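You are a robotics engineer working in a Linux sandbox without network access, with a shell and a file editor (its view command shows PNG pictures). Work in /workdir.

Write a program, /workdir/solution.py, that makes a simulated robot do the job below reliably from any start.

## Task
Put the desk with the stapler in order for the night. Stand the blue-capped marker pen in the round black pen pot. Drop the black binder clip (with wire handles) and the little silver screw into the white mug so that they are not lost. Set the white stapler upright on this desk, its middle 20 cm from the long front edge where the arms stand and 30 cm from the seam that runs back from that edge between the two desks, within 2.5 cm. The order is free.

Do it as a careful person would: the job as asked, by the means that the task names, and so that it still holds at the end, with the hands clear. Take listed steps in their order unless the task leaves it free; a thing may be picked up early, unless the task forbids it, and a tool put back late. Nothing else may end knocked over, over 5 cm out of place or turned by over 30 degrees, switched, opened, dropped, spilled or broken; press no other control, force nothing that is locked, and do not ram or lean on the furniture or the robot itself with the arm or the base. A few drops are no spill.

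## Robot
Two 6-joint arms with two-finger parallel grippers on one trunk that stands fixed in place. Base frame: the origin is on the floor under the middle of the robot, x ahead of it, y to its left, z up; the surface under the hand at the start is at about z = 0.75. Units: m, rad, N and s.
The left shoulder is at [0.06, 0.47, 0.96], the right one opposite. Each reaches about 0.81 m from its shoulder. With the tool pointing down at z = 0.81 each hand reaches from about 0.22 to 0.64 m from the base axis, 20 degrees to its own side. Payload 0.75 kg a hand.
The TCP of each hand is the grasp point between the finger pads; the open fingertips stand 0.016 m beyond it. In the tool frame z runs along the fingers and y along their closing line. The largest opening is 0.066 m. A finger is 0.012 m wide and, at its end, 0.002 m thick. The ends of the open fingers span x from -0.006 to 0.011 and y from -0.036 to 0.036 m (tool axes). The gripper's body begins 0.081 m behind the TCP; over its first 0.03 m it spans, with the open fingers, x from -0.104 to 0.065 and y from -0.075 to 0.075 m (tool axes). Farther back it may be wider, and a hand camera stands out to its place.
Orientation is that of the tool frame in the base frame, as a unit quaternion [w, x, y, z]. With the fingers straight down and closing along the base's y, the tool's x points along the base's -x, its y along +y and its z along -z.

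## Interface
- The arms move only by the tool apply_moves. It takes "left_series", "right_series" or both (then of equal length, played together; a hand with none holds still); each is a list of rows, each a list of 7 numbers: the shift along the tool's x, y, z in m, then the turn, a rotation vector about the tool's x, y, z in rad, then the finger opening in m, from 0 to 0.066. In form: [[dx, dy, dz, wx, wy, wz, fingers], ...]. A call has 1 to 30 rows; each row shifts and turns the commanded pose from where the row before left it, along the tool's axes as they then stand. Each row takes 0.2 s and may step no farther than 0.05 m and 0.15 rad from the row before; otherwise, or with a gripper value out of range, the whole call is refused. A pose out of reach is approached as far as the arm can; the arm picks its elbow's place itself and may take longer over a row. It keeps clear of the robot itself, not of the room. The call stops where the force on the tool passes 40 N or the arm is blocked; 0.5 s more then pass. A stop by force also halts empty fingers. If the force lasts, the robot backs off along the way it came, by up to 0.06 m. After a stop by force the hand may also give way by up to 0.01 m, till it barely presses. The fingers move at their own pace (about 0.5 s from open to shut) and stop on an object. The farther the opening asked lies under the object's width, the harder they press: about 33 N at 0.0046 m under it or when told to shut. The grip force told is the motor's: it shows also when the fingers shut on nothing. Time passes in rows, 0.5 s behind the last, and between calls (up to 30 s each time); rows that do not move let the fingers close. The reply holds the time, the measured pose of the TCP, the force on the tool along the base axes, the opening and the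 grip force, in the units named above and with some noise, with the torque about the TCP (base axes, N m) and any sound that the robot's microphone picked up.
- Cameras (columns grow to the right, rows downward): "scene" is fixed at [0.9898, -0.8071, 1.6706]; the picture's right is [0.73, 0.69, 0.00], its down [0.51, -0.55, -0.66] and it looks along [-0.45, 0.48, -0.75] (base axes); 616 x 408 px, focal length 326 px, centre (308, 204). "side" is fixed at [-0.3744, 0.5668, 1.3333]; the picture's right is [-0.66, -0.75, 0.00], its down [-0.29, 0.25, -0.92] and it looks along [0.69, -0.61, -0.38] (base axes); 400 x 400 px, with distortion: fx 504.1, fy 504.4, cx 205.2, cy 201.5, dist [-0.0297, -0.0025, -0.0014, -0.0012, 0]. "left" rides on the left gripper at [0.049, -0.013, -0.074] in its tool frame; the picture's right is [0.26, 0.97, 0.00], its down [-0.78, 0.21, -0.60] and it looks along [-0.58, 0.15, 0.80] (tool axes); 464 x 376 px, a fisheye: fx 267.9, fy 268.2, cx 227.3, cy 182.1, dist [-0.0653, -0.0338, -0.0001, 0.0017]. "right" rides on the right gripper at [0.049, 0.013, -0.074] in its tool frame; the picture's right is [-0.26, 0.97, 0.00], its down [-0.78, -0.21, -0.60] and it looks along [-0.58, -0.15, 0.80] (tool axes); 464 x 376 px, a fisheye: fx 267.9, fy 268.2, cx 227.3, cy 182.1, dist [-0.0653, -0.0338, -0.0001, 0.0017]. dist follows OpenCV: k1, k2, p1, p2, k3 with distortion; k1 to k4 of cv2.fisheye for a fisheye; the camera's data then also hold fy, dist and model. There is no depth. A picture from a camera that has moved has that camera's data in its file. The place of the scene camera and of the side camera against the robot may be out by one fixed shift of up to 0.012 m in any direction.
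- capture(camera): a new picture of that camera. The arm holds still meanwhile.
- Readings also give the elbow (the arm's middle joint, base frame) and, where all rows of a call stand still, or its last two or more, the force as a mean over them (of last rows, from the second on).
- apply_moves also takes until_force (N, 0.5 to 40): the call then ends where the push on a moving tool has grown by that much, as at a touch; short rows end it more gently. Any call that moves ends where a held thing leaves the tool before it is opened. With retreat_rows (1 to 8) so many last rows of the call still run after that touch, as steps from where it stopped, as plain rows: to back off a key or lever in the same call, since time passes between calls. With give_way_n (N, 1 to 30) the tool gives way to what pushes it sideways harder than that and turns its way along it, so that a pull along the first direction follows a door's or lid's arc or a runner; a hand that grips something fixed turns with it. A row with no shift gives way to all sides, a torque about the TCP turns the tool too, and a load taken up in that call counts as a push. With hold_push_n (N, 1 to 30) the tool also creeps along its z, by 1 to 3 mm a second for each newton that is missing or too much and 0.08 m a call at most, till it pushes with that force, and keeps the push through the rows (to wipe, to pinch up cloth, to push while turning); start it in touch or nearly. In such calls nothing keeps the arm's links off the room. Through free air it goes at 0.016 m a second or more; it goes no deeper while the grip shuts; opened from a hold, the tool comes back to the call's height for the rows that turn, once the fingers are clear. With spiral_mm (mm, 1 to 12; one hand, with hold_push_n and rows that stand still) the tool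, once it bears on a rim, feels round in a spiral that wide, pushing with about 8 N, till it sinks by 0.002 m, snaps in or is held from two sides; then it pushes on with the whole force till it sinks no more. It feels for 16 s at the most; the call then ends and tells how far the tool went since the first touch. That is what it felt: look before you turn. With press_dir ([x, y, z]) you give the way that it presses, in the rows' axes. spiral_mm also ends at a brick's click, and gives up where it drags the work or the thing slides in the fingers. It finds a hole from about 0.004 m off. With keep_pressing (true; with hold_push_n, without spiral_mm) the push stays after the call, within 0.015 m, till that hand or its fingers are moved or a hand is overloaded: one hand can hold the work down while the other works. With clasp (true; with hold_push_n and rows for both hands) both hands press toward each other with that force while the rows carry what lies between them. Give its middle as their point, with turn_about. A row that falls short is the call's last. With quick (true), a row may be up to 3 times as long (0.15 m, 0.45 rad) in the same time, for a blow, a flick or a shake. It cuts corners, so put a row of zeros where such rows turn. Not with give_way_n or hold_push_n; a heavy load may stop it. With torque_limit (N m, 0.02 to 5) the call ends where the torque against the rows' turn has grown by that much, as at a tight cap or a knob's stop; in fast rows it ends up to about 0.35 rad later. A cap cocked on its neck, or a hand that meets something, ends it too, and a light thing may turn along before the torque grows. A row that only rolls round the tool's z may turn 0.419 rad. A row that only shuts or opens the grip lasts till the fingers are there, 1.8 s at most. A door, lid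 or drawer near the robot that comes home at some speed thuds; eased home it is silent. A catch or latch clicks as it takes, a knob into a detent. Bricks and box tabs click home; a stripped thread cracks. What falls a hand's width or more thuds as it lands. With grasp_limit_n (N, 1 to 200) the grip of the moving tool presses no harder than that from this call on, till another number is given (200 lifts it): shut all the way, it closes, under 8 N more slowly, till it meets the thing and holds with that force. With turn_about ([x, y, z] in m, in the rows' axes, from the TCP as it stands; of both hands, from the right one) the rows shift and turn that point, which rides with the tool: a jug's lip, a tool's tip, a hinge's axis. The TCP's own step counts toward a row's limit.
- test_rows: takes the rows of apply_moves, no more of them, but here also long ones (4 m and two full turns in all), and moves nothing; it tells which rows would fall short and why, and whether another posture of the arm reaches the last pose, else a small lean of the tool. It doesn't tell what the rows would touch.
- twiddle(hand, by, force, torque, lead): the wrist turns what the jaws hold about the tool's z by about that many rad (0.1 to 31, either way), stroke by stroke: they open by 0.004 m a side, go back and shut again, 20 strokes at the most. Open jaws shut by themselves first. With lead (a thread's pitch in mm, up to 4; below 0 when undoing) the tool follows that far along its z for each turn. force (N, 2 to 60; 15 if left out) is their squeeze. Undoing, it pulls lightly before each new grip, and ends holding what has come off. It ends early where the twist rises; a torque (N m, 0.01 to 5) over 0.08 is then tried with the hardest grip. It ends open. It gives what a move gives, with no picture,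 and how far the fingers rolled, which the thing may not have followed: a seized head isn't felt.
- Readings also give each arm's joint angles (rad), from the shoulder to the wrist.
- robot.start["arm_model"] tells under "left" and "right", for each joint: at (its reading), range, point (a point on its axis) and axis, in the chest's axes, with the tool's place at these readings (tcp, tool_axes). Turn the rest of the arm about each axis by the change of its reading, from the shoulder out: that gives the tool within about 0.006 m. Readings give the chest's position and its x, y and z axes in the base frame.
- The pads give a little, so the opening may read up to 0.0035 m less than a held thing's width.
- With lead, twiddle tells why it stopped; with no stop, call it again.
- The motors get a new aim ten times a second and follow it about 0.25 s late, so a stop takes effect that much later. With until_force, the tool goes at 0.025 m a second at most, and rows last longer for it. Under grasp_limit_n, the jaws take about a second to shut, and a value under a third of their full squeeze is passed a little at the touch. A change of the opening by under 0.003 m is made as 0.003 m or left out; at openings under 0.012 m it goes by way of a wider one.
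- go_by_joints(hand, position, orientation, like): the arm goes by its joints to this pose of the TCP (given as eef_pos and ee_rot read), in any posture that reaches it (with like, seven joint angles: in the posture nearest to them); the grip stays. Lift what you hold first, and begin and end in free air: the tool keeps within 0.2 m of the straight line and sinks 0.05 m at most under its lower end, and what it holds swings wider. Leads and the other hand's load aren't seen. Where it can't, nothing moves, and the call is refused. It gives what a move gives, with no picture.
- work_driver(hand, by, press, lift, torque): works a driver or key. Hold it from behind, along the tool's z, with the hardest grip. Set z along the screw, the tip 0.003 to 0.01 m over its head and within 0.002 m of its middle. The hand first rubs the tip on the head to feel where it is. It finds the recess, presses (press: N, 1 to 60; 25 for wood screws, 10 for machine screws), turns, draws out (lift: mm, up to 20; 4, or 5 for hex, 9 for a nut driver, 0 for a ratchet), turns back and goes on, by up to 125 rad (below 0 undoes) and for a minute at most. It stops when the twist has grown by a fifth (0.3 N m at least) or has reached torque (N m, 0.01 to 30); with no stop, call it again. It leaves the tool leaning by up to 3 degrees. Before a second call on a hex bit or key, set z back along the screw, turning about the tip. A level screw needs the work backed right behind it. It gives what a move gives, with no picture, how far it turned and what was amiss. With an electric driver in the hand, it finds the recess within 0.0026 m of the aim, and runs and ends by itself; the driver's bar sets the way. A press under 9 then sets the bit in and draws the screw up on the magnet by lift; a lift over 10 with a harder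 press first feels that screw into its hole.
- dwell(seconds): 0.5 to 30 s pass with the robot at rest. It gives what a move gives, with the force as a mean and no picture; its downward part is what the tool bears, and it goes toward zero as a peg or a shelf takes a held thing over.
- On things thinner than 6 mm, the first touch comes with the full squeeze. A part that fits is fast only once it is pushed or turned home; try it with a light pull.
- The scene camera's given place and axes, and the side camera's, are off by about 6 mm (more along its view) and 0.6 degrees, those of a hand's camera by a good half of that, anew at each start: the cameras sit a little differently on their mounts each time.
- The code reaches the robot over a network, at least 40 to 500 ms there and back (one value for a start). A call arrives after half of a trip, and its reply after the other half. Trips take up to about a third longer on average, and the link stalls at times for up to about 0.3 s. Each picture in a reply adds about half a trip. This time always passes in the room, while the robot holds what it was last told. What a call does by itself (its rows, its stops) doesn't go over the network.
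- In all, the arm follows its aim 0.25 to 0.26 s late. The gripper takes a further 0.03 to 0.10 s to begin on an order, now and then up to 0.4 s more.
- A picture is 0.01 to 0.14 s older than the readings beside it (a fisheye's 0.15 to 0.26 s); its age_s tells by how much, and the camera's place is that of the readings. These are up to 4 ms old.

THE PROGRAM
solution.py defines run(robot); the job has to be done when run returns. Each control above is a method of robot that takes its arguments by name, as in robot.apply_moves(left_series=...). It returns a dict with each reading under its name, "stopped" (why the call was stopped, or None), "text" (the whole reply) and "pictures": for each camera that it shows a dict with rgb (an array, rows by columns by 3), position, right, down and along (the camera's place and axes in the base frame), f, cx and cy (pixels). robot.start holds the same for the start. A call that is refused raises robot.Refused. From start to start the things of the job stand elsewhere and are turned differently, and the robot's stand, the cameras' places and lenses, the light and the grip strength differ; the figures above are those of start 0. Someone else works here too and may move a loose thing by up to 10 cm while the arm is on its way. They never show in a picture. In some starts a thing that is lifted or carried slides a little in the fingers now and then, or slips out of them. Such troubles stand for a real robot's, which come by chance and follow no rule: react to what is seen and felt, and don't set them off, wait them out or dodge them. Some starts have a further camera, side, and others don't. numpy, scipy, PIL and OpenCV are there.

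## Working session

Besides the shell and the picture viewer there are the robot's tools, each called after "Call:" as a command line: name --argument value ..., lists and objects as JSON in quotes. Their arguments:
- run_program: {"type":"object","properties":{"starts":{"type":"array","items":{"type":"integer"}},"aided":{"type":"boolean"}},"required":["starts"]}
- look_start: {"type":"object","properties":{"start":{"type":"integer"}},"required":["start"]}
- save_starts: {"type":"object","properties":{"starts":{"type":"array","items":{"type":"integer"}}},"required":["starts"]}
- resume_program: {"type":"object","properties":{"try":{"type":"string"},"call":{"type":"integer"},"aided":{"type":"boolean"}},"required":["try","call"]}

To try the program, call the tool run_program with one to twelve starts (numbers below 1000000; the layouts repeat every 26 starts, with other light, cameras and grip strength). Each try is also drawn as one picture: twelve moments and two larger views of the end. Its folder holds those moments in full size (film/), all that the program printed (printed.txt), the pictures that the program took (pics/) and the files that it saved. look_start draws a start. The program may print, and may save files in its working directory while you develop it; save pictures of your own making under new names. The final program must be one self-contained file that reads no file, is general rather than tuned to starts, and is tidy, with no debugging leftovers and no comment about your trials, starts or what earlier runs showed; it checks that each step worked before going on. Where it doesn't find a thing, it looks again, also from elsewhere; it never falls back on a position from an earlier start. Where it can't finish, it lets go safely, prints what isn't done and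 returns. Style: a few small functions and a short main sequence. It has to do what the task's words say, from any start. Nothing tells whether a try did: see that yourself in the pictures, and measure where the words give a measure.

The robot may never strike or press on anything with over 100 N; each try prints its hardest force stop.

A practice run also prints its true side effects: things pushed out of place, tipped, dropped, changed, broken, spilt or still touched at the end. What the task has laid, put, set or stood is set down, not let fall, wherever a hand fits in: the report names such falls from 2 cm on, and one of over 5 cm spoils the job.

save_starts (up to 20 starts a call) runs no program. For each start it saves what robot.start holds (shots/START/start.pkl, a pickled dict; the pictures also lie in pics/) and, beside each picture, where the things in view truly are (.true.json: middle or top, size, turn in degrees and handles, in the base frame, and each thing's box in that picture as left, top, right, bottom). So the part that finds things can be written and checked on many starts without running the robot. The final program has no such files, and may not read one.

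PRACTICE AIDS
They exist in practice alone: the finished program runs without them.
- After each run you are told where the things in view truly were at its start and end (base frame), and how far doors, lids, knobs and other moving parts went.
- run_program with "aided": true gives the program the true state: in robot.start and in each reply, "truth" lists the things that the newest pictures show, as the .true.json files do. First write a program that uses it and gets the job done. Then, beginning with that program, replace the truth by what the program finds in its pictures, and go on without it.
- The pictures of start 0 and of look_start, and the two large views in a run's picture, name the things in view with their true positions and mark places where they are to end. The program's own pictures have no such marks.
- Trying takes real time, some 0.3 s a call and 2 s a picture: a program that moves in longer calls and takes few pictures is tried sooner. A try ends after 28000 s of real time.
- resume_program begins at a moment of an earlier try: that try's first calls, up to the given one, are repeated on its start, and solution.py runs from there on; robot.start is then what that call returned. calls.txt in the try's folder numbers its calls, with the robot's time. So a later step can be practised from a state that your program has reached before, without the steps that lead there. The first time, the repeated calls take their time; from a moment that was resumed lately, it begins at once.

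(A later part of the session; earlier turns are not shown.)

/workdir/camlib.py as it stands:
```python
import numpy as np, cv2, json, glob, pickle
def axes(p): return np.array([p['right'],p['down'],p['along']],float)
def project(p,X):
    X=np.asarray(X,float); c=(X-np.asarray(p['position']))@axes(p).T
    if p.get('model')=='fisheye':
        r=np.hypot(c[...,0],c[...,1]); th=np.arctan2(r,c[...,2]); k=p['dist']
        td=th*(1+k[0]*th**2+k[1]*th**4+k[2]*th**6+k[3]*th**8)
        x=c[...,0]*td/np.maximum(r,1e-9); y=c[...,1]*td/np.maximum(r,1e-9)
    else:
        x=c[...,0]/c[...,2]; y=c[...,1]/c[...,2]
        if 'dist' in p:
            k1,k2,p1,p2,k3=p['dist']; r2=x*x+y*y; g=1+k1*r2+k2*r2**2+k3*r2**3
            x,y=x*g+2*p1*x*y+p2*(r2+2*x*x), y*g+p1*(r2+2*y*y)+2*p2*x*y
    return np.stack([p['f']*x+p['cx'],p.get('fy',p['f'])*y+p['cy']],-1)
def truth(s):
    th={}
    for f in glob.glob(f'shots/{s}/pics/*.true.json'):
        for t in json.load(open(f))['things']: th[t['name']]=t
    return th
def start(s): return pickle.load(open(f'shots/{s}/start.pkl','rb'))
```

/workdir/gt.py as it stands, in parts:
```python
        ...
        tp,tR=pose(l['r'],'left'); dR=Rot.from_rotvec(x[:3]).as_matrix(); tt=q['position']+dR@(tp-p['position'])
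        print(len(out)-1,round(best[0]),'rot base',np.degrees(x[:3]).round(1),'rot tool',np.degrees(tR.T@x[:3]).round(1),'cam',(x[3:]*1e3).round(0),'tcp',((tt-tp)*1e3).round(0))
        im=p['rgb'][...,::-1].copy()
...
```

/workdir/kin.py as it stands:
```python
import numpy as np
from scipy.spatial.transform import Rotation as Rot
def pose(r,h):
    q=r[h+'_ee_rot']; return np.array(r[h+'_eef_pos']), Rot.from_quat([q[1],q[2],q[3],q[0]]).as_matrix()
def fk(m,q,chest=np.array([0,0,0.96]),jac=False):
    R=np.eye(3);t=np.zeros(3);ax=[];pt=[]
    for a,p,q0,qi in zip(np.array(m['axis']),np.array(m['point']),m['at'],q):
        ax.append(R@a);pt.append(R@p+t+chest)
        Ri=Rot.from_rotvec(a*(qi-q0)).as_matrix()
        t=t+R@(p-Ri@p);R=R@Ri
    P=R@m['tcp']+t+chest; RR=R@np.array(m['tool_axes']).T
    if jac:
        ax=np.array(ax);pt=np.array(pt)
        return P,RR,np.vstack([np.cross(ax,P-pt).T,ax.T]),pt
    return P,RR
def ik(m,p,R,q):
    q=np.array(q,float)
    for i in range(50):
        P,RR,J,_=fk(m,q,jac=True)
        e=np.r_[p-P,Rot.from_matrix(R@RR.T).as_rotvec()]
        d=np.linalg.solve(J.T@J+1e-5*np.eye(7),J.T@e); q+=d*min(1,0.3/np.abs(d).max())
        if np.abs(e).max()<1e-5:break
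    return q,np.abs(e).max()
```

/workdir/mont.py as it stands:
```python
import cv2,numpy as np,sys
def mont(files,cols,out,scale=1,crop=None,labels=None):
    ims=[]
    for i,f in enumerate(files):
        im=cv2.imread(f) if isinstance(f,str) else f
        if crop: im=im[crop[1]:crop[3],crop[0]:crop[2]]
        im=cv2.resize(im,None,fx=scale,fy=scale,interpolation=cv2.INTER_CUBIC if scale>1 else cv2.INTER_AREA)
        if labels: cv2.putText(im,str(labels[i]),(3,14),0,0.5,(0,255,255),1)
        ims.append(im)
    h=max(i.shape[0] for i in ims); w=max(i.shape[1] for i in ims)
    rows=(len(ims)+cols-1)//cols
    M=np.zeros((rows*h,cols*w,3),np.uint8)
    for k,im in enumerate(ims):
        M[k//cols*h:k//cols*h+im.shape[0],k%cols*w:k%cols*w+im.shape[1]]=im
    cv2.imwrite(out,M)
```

View /workdir/v/gt_003_start1.png

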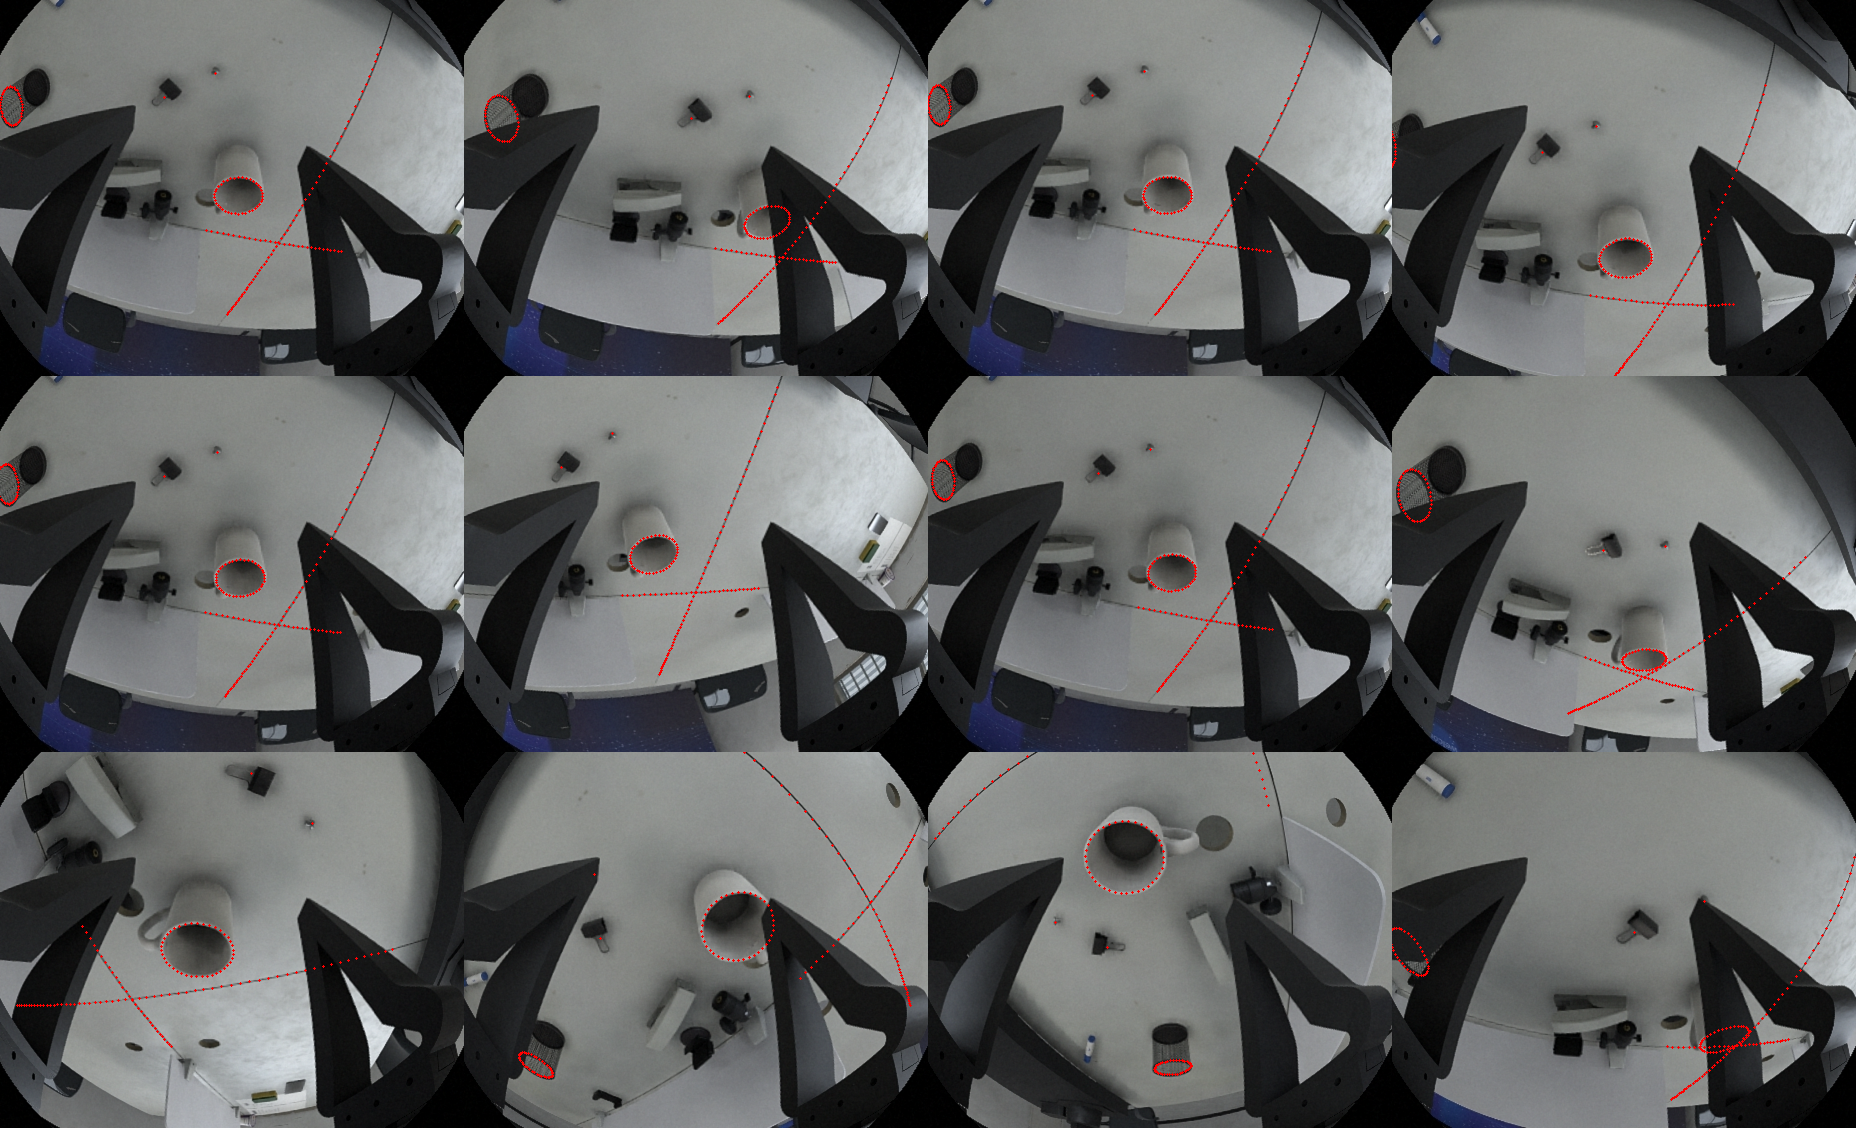

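```bash
cd /workdir; (python3 gt.py 003_start27 > v/27.txt &  python3 gt.py 003_start53 > v/53.txt; wait); paste v/27.txt v/53.txt | sed 's/rot base/B/g; s/rot tool/T/g' 
```

```text
0 -85 B [ 0.5 -0.5  2.1] T [-0.5 -0.5 -2.1] cam [ 4. -4.  8.] tcp [ 4. -2.  9.]	0 -86 B [ 0.6 -0.9  1.1] T [-0.6 -0.9 -1.1] cam [ 7. -9. -2.] tcp [ 8. -7. -1.]
1 -66 B [ 0.6 -0.7  1.9] T [-0.6 -0.7 -1.9] cam [ 5. -7.  9.] tcp [ 6. -4. 10.]	1 -68 B [ 0.7 -0.9  1.1] T [-0.7 -0.9 -1.1] cam [11. -9. -3.] tcp [12. -7. -2.]
2 -79 B [ 0.6 -0.6  1.9] T [-0.6 -0.6 -1.9] cam [ 2. -7.  3.] tcp [ 2. -5.  4.]	2 -85 B [ 0.6 -0.8  1.1] T [-0.6 -0.8 -1.1] cam [ 7. -9. -3.] tcp [ 8. -7. -2.]
3 -54 B [-0.1 -1.1  2. ] T [ 0.1 -1.1 -2. ] cam [-1. -0.  8.] tcp [0. 1. 9.]	3 -57 B [-0.1 -1.2  1.1] T [ 0.1 -1.2 -1.1] cam [ 5. -3. -2.] tcp [ 6. -3. -1.]
4 -84 B [ 0.3 -0.9  1.8] T [-0.3 -0.9 -1.8] cam [  1. -10.   9.] tcp [ 2. -8. 10.]	4 -86 B [ 0.4 -0.9  1.1] T [-0.4 -0.9 -1.1] cam [  7. -10.   0.] tcp [ 7. -9.  1.]
5 -93 B [ 1.3 -0.3  1.4] T [-1.3 -0.3 -1.4] cam [  4. -10.  12.] tcp [ 4. -7. 12.]	5 -90 B [ 1.4 -0.4  0.7] T [-1.4 -0.4 -0.7] cam [  8. -10.   2.] tcp [ 9. -8.  3.]
6 -91 B [ 0.4 -0.6  2.1] T [-0.4 -0.6 -2.1] cam [ 2. -3.  9.] tcp [ 3. -1. 10.]	6 -94 B [ 0.6 -0.7  1.3] T [-0.6 -0.7 -1.3] cam [ 8. -6.  0.] tcp [ 8. -5.  1.]
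7 -83 B [-0.2 -0.   1.7] T [-0.4  0.  -1.7] cam [ 1. -8. 12.] tcp [ 0. -6. 12.]	7 -85 B [ 0.  -0.4  0.8] T [-0.3 -0.3 -0.8] cam [ 7. -9.  3.] tcp [ 8. -8.  4.]
8 -88 B [ 0.6 -1.8  2. ] T [-0.7 -1.8 -2. ] cam [ 1. -7.  8.] tcp [ 2. -4. 10.]	8 -94 B [ 0.6 -1.3  1.2] T [-0.6 -1.3 -1.2] cam [ 7. -8. -1.] tcp [ 8. -6.  1.]
9 -76 B [ 1.6 -1.1  2.3] T [-1.  -1.1 -2.6] cam [10. -8.  2.] tcp [11. -5.  3.]	9 -79 B [ 1.  -1.2  1.4] T [-0.7 -1.2 -1.7] cam [ 9. -9. -3.] tcp [10. -7. -3.]
10 -85 B [ 0.4 -0.1  1.9] T [-0.4 -0.1 -1.9] cam [ 3. -7. 10.] tcp [ 2. -5. 10.]	10 -88 B [ 0.5 -0.1  1.1] T [-0.5 -0.1 -1.2] cam [ 8. -9.  1.] tcp [ 8. -8.  1.]
11 -85 B [ 1.4 -0.4  1.9] T [-1.  -0.9 -1.9] cam [13. -8. -2.] tcp [13. -5. -1.]	11 -83 B [ 1.1 -0.6  1.1] T [-0.7 -1.1 -1.2] cam [13. -7. -7.] tcp [13. -5. -5.]
12 -86 B [ 0.4 -0.7  2.4] T [-0.4 -0.7 -2.5] cam [ 2. -7.  9.] tcp [ 2. -4. 10.]	12 -88 B [ 0.6 -0.9  1.6] T [-0.6 -0.9 -1.6] cam [  7. -10.  -0.] tcp [ 8. -7.  1.]
13 -33 B [-0.2 -3.   0.8] T [-1.3 -2.7 -0.9] cam [-5.  4. -1.] tcp [-1.  4.  1.]	13 -43 B [ 0.3 -1.1  1.4] T [-0.8 -0.8 -1.5] cam [ 9. -9. -3.] tcp [11. -7. -3.]
14 -82 B [ 0.4 -0.7  1.2] T [-0.4 -0.7 -1.3] cam [ 2. -6. 10.] tcp [ 2. -4. 10.]	14 -88 B [ 0.5 -0.9  1. ] T [-0.5 -0.9 -1. ] cam [ 6. -8.  0.] tcp [ 7. -7.  1.]
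15 -86 B [-0.1 -1.   1.9] T [ 0.1 -0.3 -2.1] cam [ 9. -8.  4.] tcp [ 9. -7.  5.]	15 -84 B [ 0.3 -1.   1. ] T [-0.3 -0.6 -1.2] cam [15. -8. -8.] tcp [15. -7. -7.]
16 -82 B [ 1.3 -0.8  1.9] T [-1.2 -0.8 -1.9] cam [ 2. -8. 10.] tcp [ 3. -5. 11.]	16 -88 B [ 0.8 -0.8  1.1] T [-0.8 -0.8 -1.1] cam [  7. -10.   1.] tcp [ 8. -8.  2.]
17 -76 B [ 1.3 -0.2  2. ] T [-1.3 -0.8 -1.8] cam [ 2. -3.  8.] tcp [3. 1. 8.]	17 -81 B [ 1.3 -0.6  1.2] T [-1.3 -1.  -1. ] cam [  7. -10.   0.] tcp [ 8. -7.  0.]
18 -89 B [-0.2 -0.6  2. ] T [ 0.2 -0.6 -2. ] cam [ 2. -6. 10.] tcp [ 2. -5. 10.]	18 -93 B [ 0.3 -0.9  1.1] T [-0.3 -0.9 -1.1] cam [ 7. -9.  0.] tcp [ 7. -8.  1.]
19 -70 B [ 2.5 -4.1 -0.1] T [-2.5 -4.1  0.1] cam [  4.  -9. -14.] tcp [  9.  -6. -10.]	19 -81 B [ 1.  -0.6  0.6] T [-1.  -0.6 -0.6] cam [ 10. -10.   5.] tcp [11. -9.  5.]
20 -62 B [ 0.6 -0.4  2.2] T [-0.6 -0.4 -2.2] cam [11. -4.  7.] tcp [11. -1.  7.]	20 -60 B [ 0.1 -0.9  1.1] T [-0.1 -0.9 -1.1] cam [10. -8. -1.] tcp [10. -7. -0.]
21 -66 B [ 0.2 -0.7  1.5] T [ 0.  -0.7 -1.6] cam [ 1. -4.  7.] tcp [ 1. -3.  7.]	21 -62 B [ 0.2 -0.9  0.8] T [ 0.1 -0.9 -0.8] cam [  6. -10.  -2.] tcp [ 7. -9. -2.]
22 -75 B [ 1.  -0.8  2.2] T [-0.6 -1.2 -2.2] cam [ 6. -0. -7.] tcp [ 6.  2. -6.]	22 -72 B [ 1.2 -0.9  1.6] T [-0.6 -1.4 -1.6] cam [ 13.  -0. -15.] tcp [ 13.   2. -14.]
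23 -70 B [ 0.9 -0.9  2.4] T [-0.1 -1.2 -2.4] cam [ 9.  3. -7.] tcp [ 9.  5. -6.]	23 -66 B [ 0.7 -1.1  1.8] T [ 0.2 -1.3 -1.8] cam [ 13.   2. -10.] tcp [13.  3. -9.]
24 -66 B [ 1.3 -0.8  2.3] T [ 0.  -1.4 -2.3] cam [ 5. -2. -5.] tcp [ 4. -0. -3.]	24 -64 B [ 1.4 -0.6  1.6] T [-0.2 -1.5 -1.6] cam [ 8. -4. -9.] tcp [ 8. -2. -8.]
25 -67 B [ 1.1 -0.9  2.5] T [ 0.3 -1.4 -2.5] cam [ 4. -3. -4.] tcp [ 3. -1. -2.]	25 -68 B [ 1.1 -1.   2. ] T [ 0.5 -1.5 -1.9] cam [11. -2. -7.] tcp [10. -1. -6.]
26 -67 B [ 1.4 -0.4  2.5] T [-0.3 -1.4 -2.5] cam [ 5. -4. -4.] tcp [ 3. -2. -3.]	26 -67 B [ 1.5 -0.3  2. ] T [-0.3 -1.5 -2. ] cam [ 10.  -2. -11.] tcp [ 9. -0. -9.]
27 -81 B [ 0.6 -0.5  1.9] T [-0.4  0.3 -2. ] cam [ 6. -4.  9.] tcp [ 7. -3.  9.]	27 -80 B [ 0.6 -0.4  1.1] T [-0.4  0.4 -1.2] cam [ 4. -9. -2.] tcp [ 5. -7. -2.]
28 -62 B [0.4 0.9 1.9] T [ 1.  -0.  -1.9] cam [ 8. -3.  1.] tcp [ 8. -3.  1.]	28 -61 B [0.1 1.  0.8] T [ 1.  -0.3 -0.8] cam [ 4. -6. -9.] tcp [ 4. -6. -9.]
29 -65 B [-0.1 -0.1  1.5] T [-0.1  0.  -1.5] cam [11. -4.  6.] tcp [12. -4.  6.]	29 -62 B [0.2 1.3 0.9] T [ 1.2 -0.5 -0.9] cam [ 8. -7. -7.] tcp [ 7. -7. -7.]
30 -64 B [0.3 1.2 1.6] T [ 1.1 -0.4 -1.6] cam [11. -4.  0.] tcp [11. -4.  0.]	30 -64 B [0.2 1.  0.9] T [ 0.9 -0.4 -0.9] cam [ 7. -7. -4.] tcp [ 6. -7. -4.]
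31 -84 B [ 0.3 -0.6  0.7] T [-0.7  0.  -0.7] cam [ 7. -1.  8.] tcp [8. 0. 9.]	31 -82 B [ 0.3 -0.8  0.1] T [-0.8 -0.1 -0.1] cam [ 5. -6. -1.] tcp [ 6. -5. -0.]
32 -43 B [-0.  -1.1  0.7] T [-0.6 -0.9 -0.7] cam [1. 2. 9.] tcp [ 3.  3. 10.]	32 -37 B [ 0.  -1.2  0.3] T [-0.7 -1.  -0.3] cam [ 3. -5. -0.] tcp [ 5. -5.  1.]
33 -29 B [ 0.2 -1.4  1.3] T [-0.3 -1.3 -1.3] cam [ 3. -1.  1.] tcp [4. 1. 2.]	33 -31 B [-0.1 -1.6  0.4] T [-0.  -1.6 -0.4] cam [ 1. -6. -4.] tcp [ 3. -6. -3.]
```

```bash
cd /workdir; python3 -c "
from kin import *
import pickle
np.set_printoptions(suppress=True,linewidth=200)
for run in ('003_start1','003_start27','003_start53'):
  st,L=pickle.load(open(f'runs/{run}/log.pkl','rb'))
  m=st['arm_model']['left']; D=[];T=[]
  for i,l in enumerate(L[:23]):
    p,R=pose(l['r'],'left'); q=l['r']['left_joint angles']; P,RR,J,_=fk(m,q,jac=True)
    qc,e=ik(m,*l['cmd'],q); qm,_=ik(m,p,R,q)
    w=np.r_[l['r']['left_force'],l['r']['left_moment']]
    D.append(qm-qc);T.append(J.T@w)
    if run=='003_start1' and i<12: print(i,((qm-qc)*1e3).round(0),(J.T@w).round(2))
  D=np.array(D);T=np.array(T)
  for j in (0,1,3,4,5,6):
    a=np.polyfit(T[:,j],D[:,j],1); print(j,'rad/Nm',a.round(4),'res',np.std(D[:,j]-np.polyval(a,T[:,j])).round(4),'range',D[:,j].min().round(3),D[:,j].max().round(3))
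"
```

```text
0 [  0. -21.   0.  19.  -6.  -2.  -2.] [-0.04  1.29  0.    5.22  0.02  2.92 -0.04]
1 [  2. -10.   0.  -9.  -4.   9.   1.] [-0.53 -2.25  0.   -2.39 -0.2  -0.29 -0.02]
2 [ 3. 23.  0.  6. -4. -1.  2.] [ 0.19  2.8   0.    2.02  0.19 -0.29  0.01]
3 [-1. -2.  0.  5. -6. -2. -3.] [-0.28  2.23  0.    6.18 -0.02  4.06 -0.05]
4 [  9.  32.   0. -15.  -8.   2.   6.] [ 0.15 -0.53  0.   -5.13  0.07 -3.74  0.02]
5 [10. 15.  0. -8. -3.  8.  6.] [ 0.22  0.04  0.   -4.18  0.11 -2.49  0.05]
6 [ -3. -13.   0.  13.  -4.  -5.  -5.] [ 0.02  1.23  0.    4.82  0.06  2.67 -0.03]
7 [ -3.  25.   0. -14.  11.  14.  -7.] [ 0.66 -0.17  0.   -4.83 -0.29 -3.19 -0.02]
8 [  4. -14.   0.  11. -10.  -7.   3.] [0.18 1.81 0.   5.33 0.08 2.81 0.05]
9 [  3. -13.   0.   8. -10.  -4.  -0.] [ 0.77  1.43  0.    5.27 -0.18  2.89  0.03]
10 [-7. 24.  0. -8.  9.  9. -4.] [-0.2  -0.83  0.   -5.47 -0.01 -3.47 -0.05]
11 [-3. 22.  0. -6.  2.  7. -9.] [-0.06  1.    0.   -1.17 -0.07 -1.51 -0.06]
0 rad/Nm [0.0036 0.0016] res 0.0045 range -0.007 0.01
1 rad/Nm [-0.0065  0.0113] res 0.0167 range -0.027 0.032
3 rad/Nm [ 0.0025 -0.0019] res 0.0067 range -0.02 0.038
4 rad/Nm [-0.0068 -0.0022] res 0.0061 range -0.014 0.011
5 rad/Nm [-0.0022  0.0029] res 0.0039 range -0.016 0.016
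6 rad/Nm [0.0981 0.0024] res 0.0046 range -0.009 0.014
0 rad/Nm [0.0009 0.0054] res 0.0037 range -0.001 0.012
1 rad/Nm [-0.0047  0.0078] res 0.0166 range -0.022 0.027
3 rad/Nm [0.0025 0.0053] res 0.0049 range -0.011 0.03
4 rad/Nm [-0.0041 -0.0086] res 0.0055 range -0.022 0.001
5 rad/Nm [-0.0019 -0.0023] res 0.0043 range -0.013 0.01
6 rad/Nm [0.051 0.004] res 0.0045 range -0.004 0.014
0 rad/Nm [0.0042 0.003 ] res 0.0034 range -0.003 0.013
1 rad/Nm [-0.0036  0.0088] res 0.0157 range -0.014 0.026
3 rad/Nm [0.0015 0.0007] res 0.0069 range -0.014 0.017
4 rad/Nm [-0.0097 -0.0022] res 0.004 range -0.011 0.006
5 rad/Nm [-0.0008  0.0003] res 0.0066 range -0.012 0.017
6 rad/Nm [0.0577 0.0037] res 0.0052 range -0.005 0.018
```

```bash
cd /workdir; python3 -c "
from kin import *
import pickle
np.set_printoptions(suppress=True,linewidth=200)
for run in ('003_start1','003_start27','003_start53'):
  st,L=pickle.load(open(f'runs/{run}/log.pkl','rb'))
  m=st['arm_model']['left']; D=[];T=[];W=[]
  for i,l in enumerate(L[:23]):
    p,R=pose(l['r'],'left'); q=l['r']['left_joint angles']; P,RR,J,_=fk(m,q,jac=True)
    qc,e=ik(m,*l['cmd'],q); qm,_=ik(m,p,R,q)
    w=np.r_[l['r']['left_force'],l['r']['left_moment']]
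    D.append(qm-qc);T.append(J[:3].T@w[:3]);W.append(w)
    if run=='003_start1' and i<12: print(i,((qm-qc)*1e3).round(0),(J[:3].T@w[:3]).round(2),(J[3:].T@w[3:]).round(2),w)
  D=np.array(D);T=np.array(T)
  for j in (0,1,3,4,5):
    A=np.c_[D[:,[0,1,3,4,5]],np.ones(len(D))]; a=np.linalg.lstsq(A,T[:,j],rcond=None)[0]; print(j,a.round(1),np.std(A@a-T[:,j]).round(2),np.std(T[:,j]).round(2))
"
```

```text
0 [  0. -21.   0.  19.  -6.  -2.  -2.] [-0.08  1.66  0.    5.59 -0.03  3.28  0.  ] [ 0.04 -0.37  0.   -0.37  0.05 -0.37 -0.04] [-11.9   11.3   -9.4   -0.28  -0.24  -0.04]
1 [  2. -10.   0.  -9.  -4.   9.   1.] [-0.55 -2.55  0.   -2.7  -0.27 -0.6  -0.  ] [ 0.02  0.31  0.    0.31  0.07  0.31 -0.02] [ 3.1  -1.    6.4   0.15  0.28 -0.02]
2 [ 3. 23.  0.  6. -4. -1.  2.] [ 0.2   3.05  0.    2.28  0.1  -0.03 -0.  ] [-0.01 -0.26  0.   -0.26  0.09 -0.26  0.01] [-0.4  -0.3  -7.7  -0.24 -0.13  0.01]
3 [-1. -2.  0.  5. -6. -2. -3.] [-0.33  2.62  0.    6.56 -0.12  4.44  0.  ] [ 0.05 -0.38  0.   -0.38  0.1  -0.38 -0.05] [-13.2   17.9   -9.8   -0.36  -0.16  -0.05]
4 [  9.  32.   0. -15.  -8.   2.   6.] [ 0.17 -0.43  0.   -5.04  0.07 -3.65 -0.  ] [-0.02 -0.09  0.   -0.09 -0.01 -0.09  0.02] [ 13.1  -12.9    6.2   -0.06  -0.07   0.02]
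5 [10. 15.  0. -8. -3.  8.  6.] [ 0.27 -0.27  0.   -4.5   0.17 -2.81 -0.  ] [-0.05  0.32  0.    0.32 -0.06  0.32  0.05] [12.7  -6.3   4.8   0.18  0.27  0.05]
6 [ -3. -13.   0.  13.  -4.  -5.  -5.] [-0.01  1.58  0.    5.17 -0.    3.03  0.  ] [ 0.03 -0.35  0.   -0.35  0.06 -0.35 -0.03] [-11.1   10.3   -8.7   -0.28  -0.22  -0.03]
7 [ -3.  25.   0. -14.  11.  14.  -7.] [ 0.7  -0.47  0.   -5.13 -0.37 -3.48 -0.  ] [-0.04  0.3   0.    0.3   0.08  0.3  -0.02] [ 10.9  -12.6    6.     0.18   0.25   0.04]
8 [  4. -14.   0.  11. -10.  -7.   3.] [0.23 2.07 0.   5.59 0.14 3.08 0.  ] [-0.05 -0.26  0.   -0.26 -0.06 -0.26  0.05] [-11.6   10.   -10.    -0.14  -0.23   0.05]
9 [  3. -13.   0.   8. -10.  -4.  -0.] [ 0.83  1.74  0.    5.58 -0.11  3.21  0.  ] [-0.06 -0.31  0.   -0.31 -0.07 -0.32  0.02] [-14.6   10.7   -8.7   -0.14  -0.29   0.06]
10 [-7. 24.  0. -8.  9.  9. -4.] [-0.25 -1.14  0.   -5.79 -0.1  -3.79 -0.  ] [ 0.05  0.31  0.    0.31  0.09  0.32 -0.05] [ 14.5  -12.6    8.3    0.15   0.29  -0.05]
11 [-3. 22.  0. -6.  2.  7. -9.] [-0.12  1.04  0.   -1.13 -0.06 -1.47 -0.  ] [ 0.06 -0.04  0.   -0.04 -0.01 -0.04 -0.06] [ 5.6  -4.8  -0.5  -0.01 -0.04 -0.06]
0 [32.3 12.5 17.4  1.7 11.3 -0.2] 0.39 0.44
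1 [-23.   47.4  92.4 -14.6 -98.6   0.9] 0.81 1.55
3 [-277.3  -69.5   35.7 -147.9 -300.7    2. ] 1.96 4.79
4 [15.7  6.2  5.  -5.6 -1.8 -0.1] 0.16 0.2
5 [ -93.4  -77.3   20.2  -51.8 -155.     1.1] 1.11 3.11
0 [-15.5   3.2 -26.2  -3.9 -28.3   0.1] 0.45 0.48
1 [ 55.8  39.  169.8   9.3   8.3  -0.5] 0.82 1.7
3 [-123.9  -80.4  197.6  -79.4 -122.    -0.7] 1.68 4.82
4 [-12.7   0.2 -23.4 -17.4 -35.6   0. ] 0.17 0.21
5 [ 24.9 -88.  115.1 -16.4 -29.4  -0.6] 0.97 3.07
0 [ 46.4  -3.2 -37.2   2.4 -43.3  -0.1] 0.37 0.45
1 [ 33.9  14.5 209.4  14.6 126.5   0.3] 1.28 1.78
3 [   3.4 -140.3  389.    24.5  229.4    0.5] 2.63 5.17
4 [ 18.3   0.3  -2.2 -14.6  -0.4  -0.1] 0.14 0.18
5 [  -3.2 -122.8  181.1   34.5  127.6    0.5] 1.62 3.3
```

```bash
cd /workdir; cat > solution.py <<'E'
import numpy as np, pickle, time, os
from scipy.spatial.transform import Rotation as Rot
LOG=[]
np.set_printoptions(suppress=True,linewidth=200)
def pose(r,h):
    q=r[h+'_ee_rot']; return np.array(r[h+'_eef_pos']), Rot.from_quat([q[1],q[2],q[3],q[0]]).as_matrix()
def rows_to(p0,R0,p1,R1,g,step=0.04,turn=0.14):
    w=Rot.from_matrix(R0.T@R1).as_rotvec()
    n=max(1,int(np.ceil(max(np.linalg.norm(p1-p0)/step,np.linalg.norm(w)/turn))))
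    rows=[];R=R0
    for i in range(n):
        rows.append([*(R.T@(p1-p0)/n),*(w/n),g]); R=R@Rot.from_rotvec(w/n).as_matrix()
    return [[float(a) for a in r] for r in rows]
def down(yaw=0,pitch=0,roll=0):
    return Rot.from_euler('ZYX',[yaw,-pitch,roll],degrees=True).as_matrix()@np.diag([-1.,1,-1])
class Arm:
    def __init__(s,robot,h): s.robot=robot;s.h=h;s.cmd=pose(robot.start,h);s.g=0.066;s.r=robot.start
    def go(s,p,R=None,g=None,step=0.04,**k):
        if g is not None: s.g=g
        R=s.cmd[1] if R is None else R; p=np.array(p,float)
        s.r=s.robot.apply_moves(**{s.h+'_series':rows_to(*s.cmd,p,R,s.g,step)},**k); s.cmd=(p,R)
        pm,Rm=pose(s.r,s.h)
        print(s.h,p.round(3),'err',((pm-p)*1e3).round(1),np.degrees(Rot.from_matrix(Rm@R.T).as_rotvec()).round(1),s.r[s.h+'_force'],s.r[s.h+'_grip_width'],s.r[s.h+'_gripper_force'],s.r['stopped'],[k for k in s.r if 'reach' in k or 'sound' in k])
    def look(s,tag):
        c=s.robot.capture(camera=s.h); LOG.append(dict(tag=tag,h=s.h,r=s.r,c=c)); return c
def run(robot):
    print(os.getcwd(),os.listdir('.'))
    L,Rr=Arm(robot,'left'),Arm(robot,'right')
    Rr.go([0.32,-0.38,0.9],down(0,-25))
    for g in (0.066,0.05,0.035,0.02,0.01,0.0):
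        Rr.go(Rr.cmd[0],g=g);Rr.go(Rr.cmd[0]); Rr.look(f'g{g}')
    Rr.go([0.35,-0.2,0.95],down(0,0),0.066); Rr.look('pot')
    Rr.go([0.45,-0.15,0.93],down(30,0)); Rr.look('pot')
    Rr.go([0.26,-0.16,0.90],down(54,0)); Rr.look('pen')
    Rr.go([0.24,-0.19,0.82],down(54,0)); Rr.look('pen')
    Rr.go([0.3,-0.4,1.05],down(0,0))
    L.go([0.3,0.6,0.9],down(0,-25))
    for g in (0.066,0.05,0.035,0.02,0.01,0.0):
        L.go(L.cmd[0],g=g);L.go(L.cmd[0]); L.look(f'g{g}')
    L.go([0.4,0.25,0.97],down(-30,0),0.066)
    L.go([0.5,0.2,0.93],down(-30,0)); L.look('stapler')
    L.go([0.58,0.17,0.9],down(-60,30)); L.look('stapler')
    L.go([0.55,0.12,0.9],down(-20,25)); L.look('stapler')
    L.go([0.44,0.15,0.88],down(-35,0)); L.look('clip')
    L.go([0.45,0.14,0.81],down(-35,0)); L.look('clip')
    L.go([0.404,0.201,0.86],down(-40,0)); L.look('screw')
    L.go([0.404,0.201,0.80],down(-40,0)); L.look('screw')
    for z in np.arange(0.775,0.724,-0.005):
        L.go([0.404,0.201,z])
    L.look('screw')
    L.go([0.404,0.201,0.80]); L.go([0.404,0.201,0.79])
    L.go([0.404,0.201,0.73],until_force=4); print(L.r['text'])
    L.cmd=pose(L.r,'left'); L.look('screw')
    L.go(L.cmd[0]);L.go(L.cmd[0],g=0);L.go(L.cmd[0]); L.look('screw')
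    L.go(L.cmd[0]+[0,0,0.05]);L.look('screw'); print(L.r['truth'] if 'truth' in L.r else None)
    pickle.dump((robot.start,LOG),open('log.pkl','wb'))
E
```

```text
(no output)
```

Call:
run_program --starts '[1]'

```text
start 1: the program ran to its end; ended at 67 s after 84 calls; force stops 1, the hardest at 40 N; side effects: none; picture: runs/004_start1/film.png
truly, at the start (base frame, m): marker pen middle [0.261, -0.16, 0.759], turned -126.0 degrees; pen pot middle [0.479, -0.148, 0.799], turned 90.0 degrees; furniture screw middle [0.404, 0.201, 0.756], turned -28.0 degrees; mug middle [0.576, 0.278, 0.797], turned -12.0 degrees; binder clip middle [0.462, 0.131, 0.758], turned -125.0 degrees; stapler middle [0.617, 0.092, 0.763], turned -81.0 degrees; front right desk top [0.44, -0.15, 0.75], turned -90.0 degrees; stapler arm middle [0.617, 0.091, 0.792], turned to 0.0 degrees (shut 0.0, open 7.0); staple magazine middle [0.616, 0.094, 0.771], turned to -0.0 degrees (shut 0.0, open 6.0)
truly, at the end (base frame, m): marker pen middle [0.261, -0.16, 0.759], turned -126.0 degrees; pen pot middle [0.479, -0.148, 0.799], turned 90.0 degrees; furniture screw middle [0.404, 0.201, 0.756], turned -28.0 degrees; mug middle [0.576, 0.278, 0.797], turned -12.0 degrees; binder clip middle [0.462, 0.131, 0.758], turned -125.0 degrees; stapler middle [0.617, 0.092, 0.763], turned -81.0 degrees; front right desk top [0.44, -0.15, 0.75], turned -90.0 degrees; stapler arm middle [0.617, 0.091, 0.792], turned to 0.0 degrees (shut 0.0, open 7.0); staple magazine middle [0.616, 0.094, 0.771], turned to -0.0 degrees (shut 0.0, open 6.0); camera ball head middle [0.694, 0.161, 0.767], turned -90.0 degrees; ball head thumb screw middle [0.696, 0.189, 0.768],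 turned to 0.0 degrees (shut 0.0, open 180.0); ball head camera plate middle [0.717, 0.142, 0.767], turned to -0.0 degrees (shut 0.0, open 120.0); phone stand cradle middle [0.708, 0.062, 0.787], turned to 0.0 degrees (shut 0.0, open 50.0); phone stand middle [0.704, 0.059, 0.76], turned -81.0 degrees
truly, parts that move: stapler arm turns from 0 (shut) to 7 (open) degrees: 0 at the start, 0 to 0 on the way, 0 at the end; staple magazine turns from 0 (shut) to 6 (open) degrees: -0 at the start, -0 to -0 on the way, -0 at the end; clamp jaw slides from 0 (shut) to 32 (open) mm: -0 at the start, -0 to -0 on the way, -0 at the end; phone stand cradle turns from 0 (shut) to 50 (open) degrees: 0 at the start, 0 to 0 on the way, 0 at the end; ball head camera plate turns from 0 (shut) to 120 (open) degrees: -0 at the start, -0 to -0 on the way, -0 at the end; ball head thumb screw turns from 0 (shut) to 180 (open) degrees: 0 at the start, 0 to 0 on the way, 0 at the end
-9.1, 8.8, 25.1] 0.0657 0.0 None []
left [0.404 0.201 0.745] err [ 4.3 -3.4 21.9] [-0.7 -0.6 -1.3] [-9.1, 7.9, 33.7] 0.0658 0.1 None []
left [0.404 0.201 0.74 ] err [ 4.2 -3.5 27. ] [-0.7 -0.6 -1.6] [-3.3, 3.4, 2.7] 0.066 0.1 stopped in row 1 (left hand): the force on the tool passed its limit at 40 N (the readings are from after the stop); the commanded pose is now the measured one []
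left [0.404 0.201 0.735] err [ 4.3 -3.5 32. ] [-0.7 -0.6 -1.6] [-3.2, 2.9, 9.6] 0.066 0.0 None []
left [0.404 0.201 0.73 ] err [ 4.2 -3.6 37. ] [-0.6 -0.7 -1.9] [-10.8, 8.3, 14.6] 0.066 0.1 None []
left [0.404 0.201 0.725] err [ 4.5 -3.9 42. ] [-0.7 -0.9 -2.5] [-14.4, 12.3, 24.1] 0.066 0.1 None []
left [0.404 0.201 0.8  ] err [-0.3 -0.1 13.3] [ 0.5  0.6 -1.6] [-0.5, 1.6, -8.6] 0.066 0.1 None []
left [0.404 0.201 0.79 ] err [ 2.  -1.5 23.9] [ 0.   0.  -1.6] [2.1, -1.9, -1.9] 0.066 0.1 None []
left [0.404 0.201 0.73 ] err [ 4.5 -3.2 84.1] [-0.5 -0.8 -1.7] [4.8, -1.8, -0.1] 0.066 0.0 stopped in row 1 (left hand): the force on the tool changed by as much as was asked; the commanded pose now lies on the row's line, as far along as the tool got []
clock: 62.3
left_eef_pos: [0.4085, 0.1978, 0.8141]
left_ee_rot: [0.008, 0.356, 0.935, -0.002]
left_force: [4.8, -1.8, -0.1]
left_moment: [-0.19, -0.07, 0.03]
left_grip_width: 0.066
left_gripper_force: 0.0
left_joint angles: [0.663, 0.51, 0.0, 1.7, -0.002, 0.916, -0.065]
left_elbow: [0.216, 0.348, 1.193]
right_eef_pos: [0.2976, -0.399, 1.0431]
right_ee_rot: [-0.01, -0.002, 1.0, 0.005]
right_force: [-3.3, -0.6, -3.0]
right_moment: [-0.01, -0.29, -0.01]
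right_grip_width: 0.066
right_gripper_force: 0.0
right_joint angles: [0.278, -0.353, 0.0, 1.988, 0.016, 1.525, 0.272]
right_elbow: [0.0141, -0.4829, 1.262]
left joints allow a turn about the tool's z of: [2.967, -3.142]
chest position: [0.0001, 0.0, 0.96]
chest axes: [[1.0, 0.0, 0.0], [0.0, 1.0, 0.0], [0.0, 0.0, 1.0]]
stops so far: 1, the hardest at 40 N
stopped in row 1 (left hand): the force on the tool changed by as much as was asked; the commanded pose now lies on the row's line, as far along as the tool got
left [0.408 0.198 0.814] err [0. 0. 0.] [0. 0. 0.] [0.0, 0.3, -1.5] 0.066 0.0 None []
left [0.408 0.198 0.814] err [-0.4 -0.3 -0.9] [-0.3 -0.  -0.1] [8.0, -6.6, 0.6] 0.0 17.0 None []
left [0.408 0.198 0.814] err [-0.5 -0.3 -1. ] [-0.3 -0.  -0.1] [9.4, -7.2, 1.0] 0.0 17.5 None []
left [0.408 0.198 0.864] err [ -5.2   3.4 -14.3] [ 0.7  1.2 -0.1] [-1.4, 1.2, -8.0] 0.0 17.4 None []
None
```

```bash
cd /workdir; grep -n -E "^(left|right) \[|^/" runs/004_start1/printed.txt | sed -n '1p;14,20p;32,55p' | cut -c1-170; python3 -c "
from mont import *
import pickle
st,L=pickle.load(open('runs/004_start1/log.pkl','rb'))
I=[l['c']['pictures'][l['h']]['rgb'][...,::-1].copy() for l in L]
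print([l['tag'] for l in L])
mont(I[0:6]+I[10:16],4,'v/a.png',1,labels=[l['tag'] for l in L[0:6]+L[10:16]])
mont(I[6:10]+I[16:24],4,'v/b.png',1,labels=[l['tag'] for l in L[6:10]+L[16:24]])
"
```

```text
1:/workdir/runs/004_start1 ['.link', 'solution.py', 'printed.txt', 'pics']
14:right [ 0.32 -0.38  0.9 ] err [-0.6  2.5  1.5] [ 1.   0.1 -0.2] [7.3, 2.7, 0.5] 0.0 17.2 None []
15:right [ 0.35 -0.2   0.95] err [-2.9 -3.8  6.9] [ 0.7  0.6 -0.2] [-12.2, -11.3, -2.5] 0.066 0.2 None []
16:right [ 0.45 -0.15  0.93] err [-3.2 -0.2  5.7] [ 0.4  0.1 -0.1] [-18.1, -14.0, -3.7] 0.066 0.0 None []
17:right [ 0.26 -0.16  0.9 ] err [ 3.6  0.  -5.9] [-0.6  0.4 -0.6] [10.1, 14.1, -1.3] 0.066 0.0 None []
18:right [ 0.24 -0.19  0.82] err [ 3.6  6.4 11.1] [ 1.2 -0.8 -0.3] [1.7, 2.2, 7.2] 0.066 0.0 None []
19:right [ 0.3  -0.4   1.05] err [-2.5  1.8 -8.2] [0.6 1.3 0.5] [1.6, 0.5, -8.5] 0.066 0.0 None []
20:left [0.3 0.6 0.9] err [-0.3 -4.7  1.1] [-0.8 -0.   0.2] [-11.1, -4.5, 0.2] 0.066 0.0 None []
32:left [0.3 0.6 0.9] err [ 0.7 -1.8  0.2] [-0.8 -0.   0.3] [-8.1, -3.2, 1.5] 0.0 17.2 None []
33:left [0.4  0.25 0.97] err [-2.2  3.6  1.6] [-0.2  0.3  0.3] [-12.1, 9.5, -2.4] 0.066 0.0 None []
34:left [0.5  0.2  0.93] err [-3.1 -0.6  0.9] [-0.2  0.3 -0. ] [-18.5, 11.4, -3.6] 0.066 0.0 None []
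35:left [0.58 0.17 0.9 ] err [-0.8  0.2  4.7] [0.5 0.  0.1] [-6.8, 3.0, 3.4] 0.066 0.0 None []
36:left [0.55 0.12 0.9 ] err [-2.2  1.8  2.4] [-0.   0.1 -0.1] [-17.5, 14.8, -1.4] 0.066 0.0 None []
37:left [0.44 0.15 0.88] err [  2.2   0.6 -13.2] [0.9 0.8 0.3] [17.4, -12.7, -4.5] 0.066 0.1 None []
38:left [0.45 0.14 0.81] err [-0.6  1.9  6.2] [-0.1  0.1  0.1] [-5.8, 6.0, 3.3] 0.066 0.1 None []
39:left [0.404 0.201 0.86 ] err [-0.7  0.2 -9.2] [0.9 1.  0.3] [13.5, -10.3, -4.3] 0.066 0.1 None []
40:left [0.404 0.201 0.8  ] err [ 2.2 -1.3  8.5] [-0.5 -0.4  0.2] [4.0, -2.2, 5.6] 0.066 0.1 None []
41:left [0.404 0.201 0.775] err [ 3.2 -2.3  8.2] [-0.5 -0.4  0.2] [3.7, -2.7, 5.9] 0.066 0.0 None []
42:left [0.404 0.201 0.77 ] err [ 3.3 -2.2  7.5] [-0.5 -0.4  0.2] [3.5, -2.5, 5.7] 0.066 0.1 None []
43:left [0.404 0.201 0.765] err [ 2.7 -1.9  6.4] [-0.3 -0.2  0.2] [-1.4, 1.1, 5.5] 0.066 0.1 None []
44:left [0.404 0.201 0.76 ] err [ 3.4 -2.5  7.1] [-0.5 -0.4  0.2] [1.4, 0.1, 7.7] 0.066 0.0 None []
45:left [0.404 0.201 0.755] err [ 3.6 -2.8 12. ] [-0.5 -0.4 -0.2] [-3.5, 2.8, 16.2] 0.0658 0.1 None []
46:left [0.404 0.201 0.75 ] err [ 3.9 -3.1 16.9] [-0.6 -0.5 -0.6] [-9.1, 8.8, 25.1] 0.0657 0.0 None []
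47:left [0.404 0.201 0.745] err [ 4.3 -3.4 21.9] [-0.7 -0.6 -1.3] [-9.1, 7.9, 33.7] 0.0658 0.1 None []
48:left [0.404 0.201 0.74 ] err [ 4.2 -3.5 27. ] [-0.7 -0.6 -1.6] [-3.3, 3.4, 2.7] 0.066 0.1 stopped in row 1 (left hand): the force on the tool passed its limit at 40 N 
49:left [0.404 0.201 0.735] err [ 4.3 -3.5 32. ] [-0.7 -0.6 -1.6] [-3.2, 2.9, 9.6] 0.066 0.0 None []
50:left [0.404 0.201 0.73 ] err [ 4.2 -3.6 37. ] [-0.6 -0.7 -1.9] [-10.8, 8.3, 14.6] 0.066 0.1 None []
51:left [0.404 0.201 0.725] err [ 4.5 -3.9 42. ] [-0.7 -0.9 -2.5] [-14.4, 12.3, 24.1] 0.066 0.1 None []
52:left [0.404 0.201 0.8  ] err [-0.3 -0.1 13.3] [ 0.5  0.6 -1.6] [-0.5, 1.6, -8.6] 0.066 0.1 None []
53:left [0.404 0.201 0.79 ] err [ 2.  -1.5 23.9] [ 0.   0.  -1.6] [2.1, -1.9, -1.9] 0.066 0.1 None []
54:left [0.404 0.201 0.73 ] err [ 4.5 -3.2 84.1] [-0.5 -0.8 -1.7] [4.8, -1.8, -0.1] 0.066 0.0 stopped in row 1 (left hand): the force on the tool changed by as much as wa
77:left [0.408 0.198 0.814] err [0. 0. 0.] [0. 0. 0.] [0.0, 0.3, -1.5] 0.066 0.0 None []
['g0.066', 'g0.05', 'g0.035', 'g0.02', 'g0.01', 'g0.0', 'pot', 'pot', 'pen', 'pen', 'g0.066', 'g0.05', 'g0.035', 'g0.02', 'g0.01', 'g0.0', 'stapler', 'stapler', 'stapler', 'clip', 'clip', 'screw', 'screw', 'screw', 'screw', 'screw', 'screw']
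```

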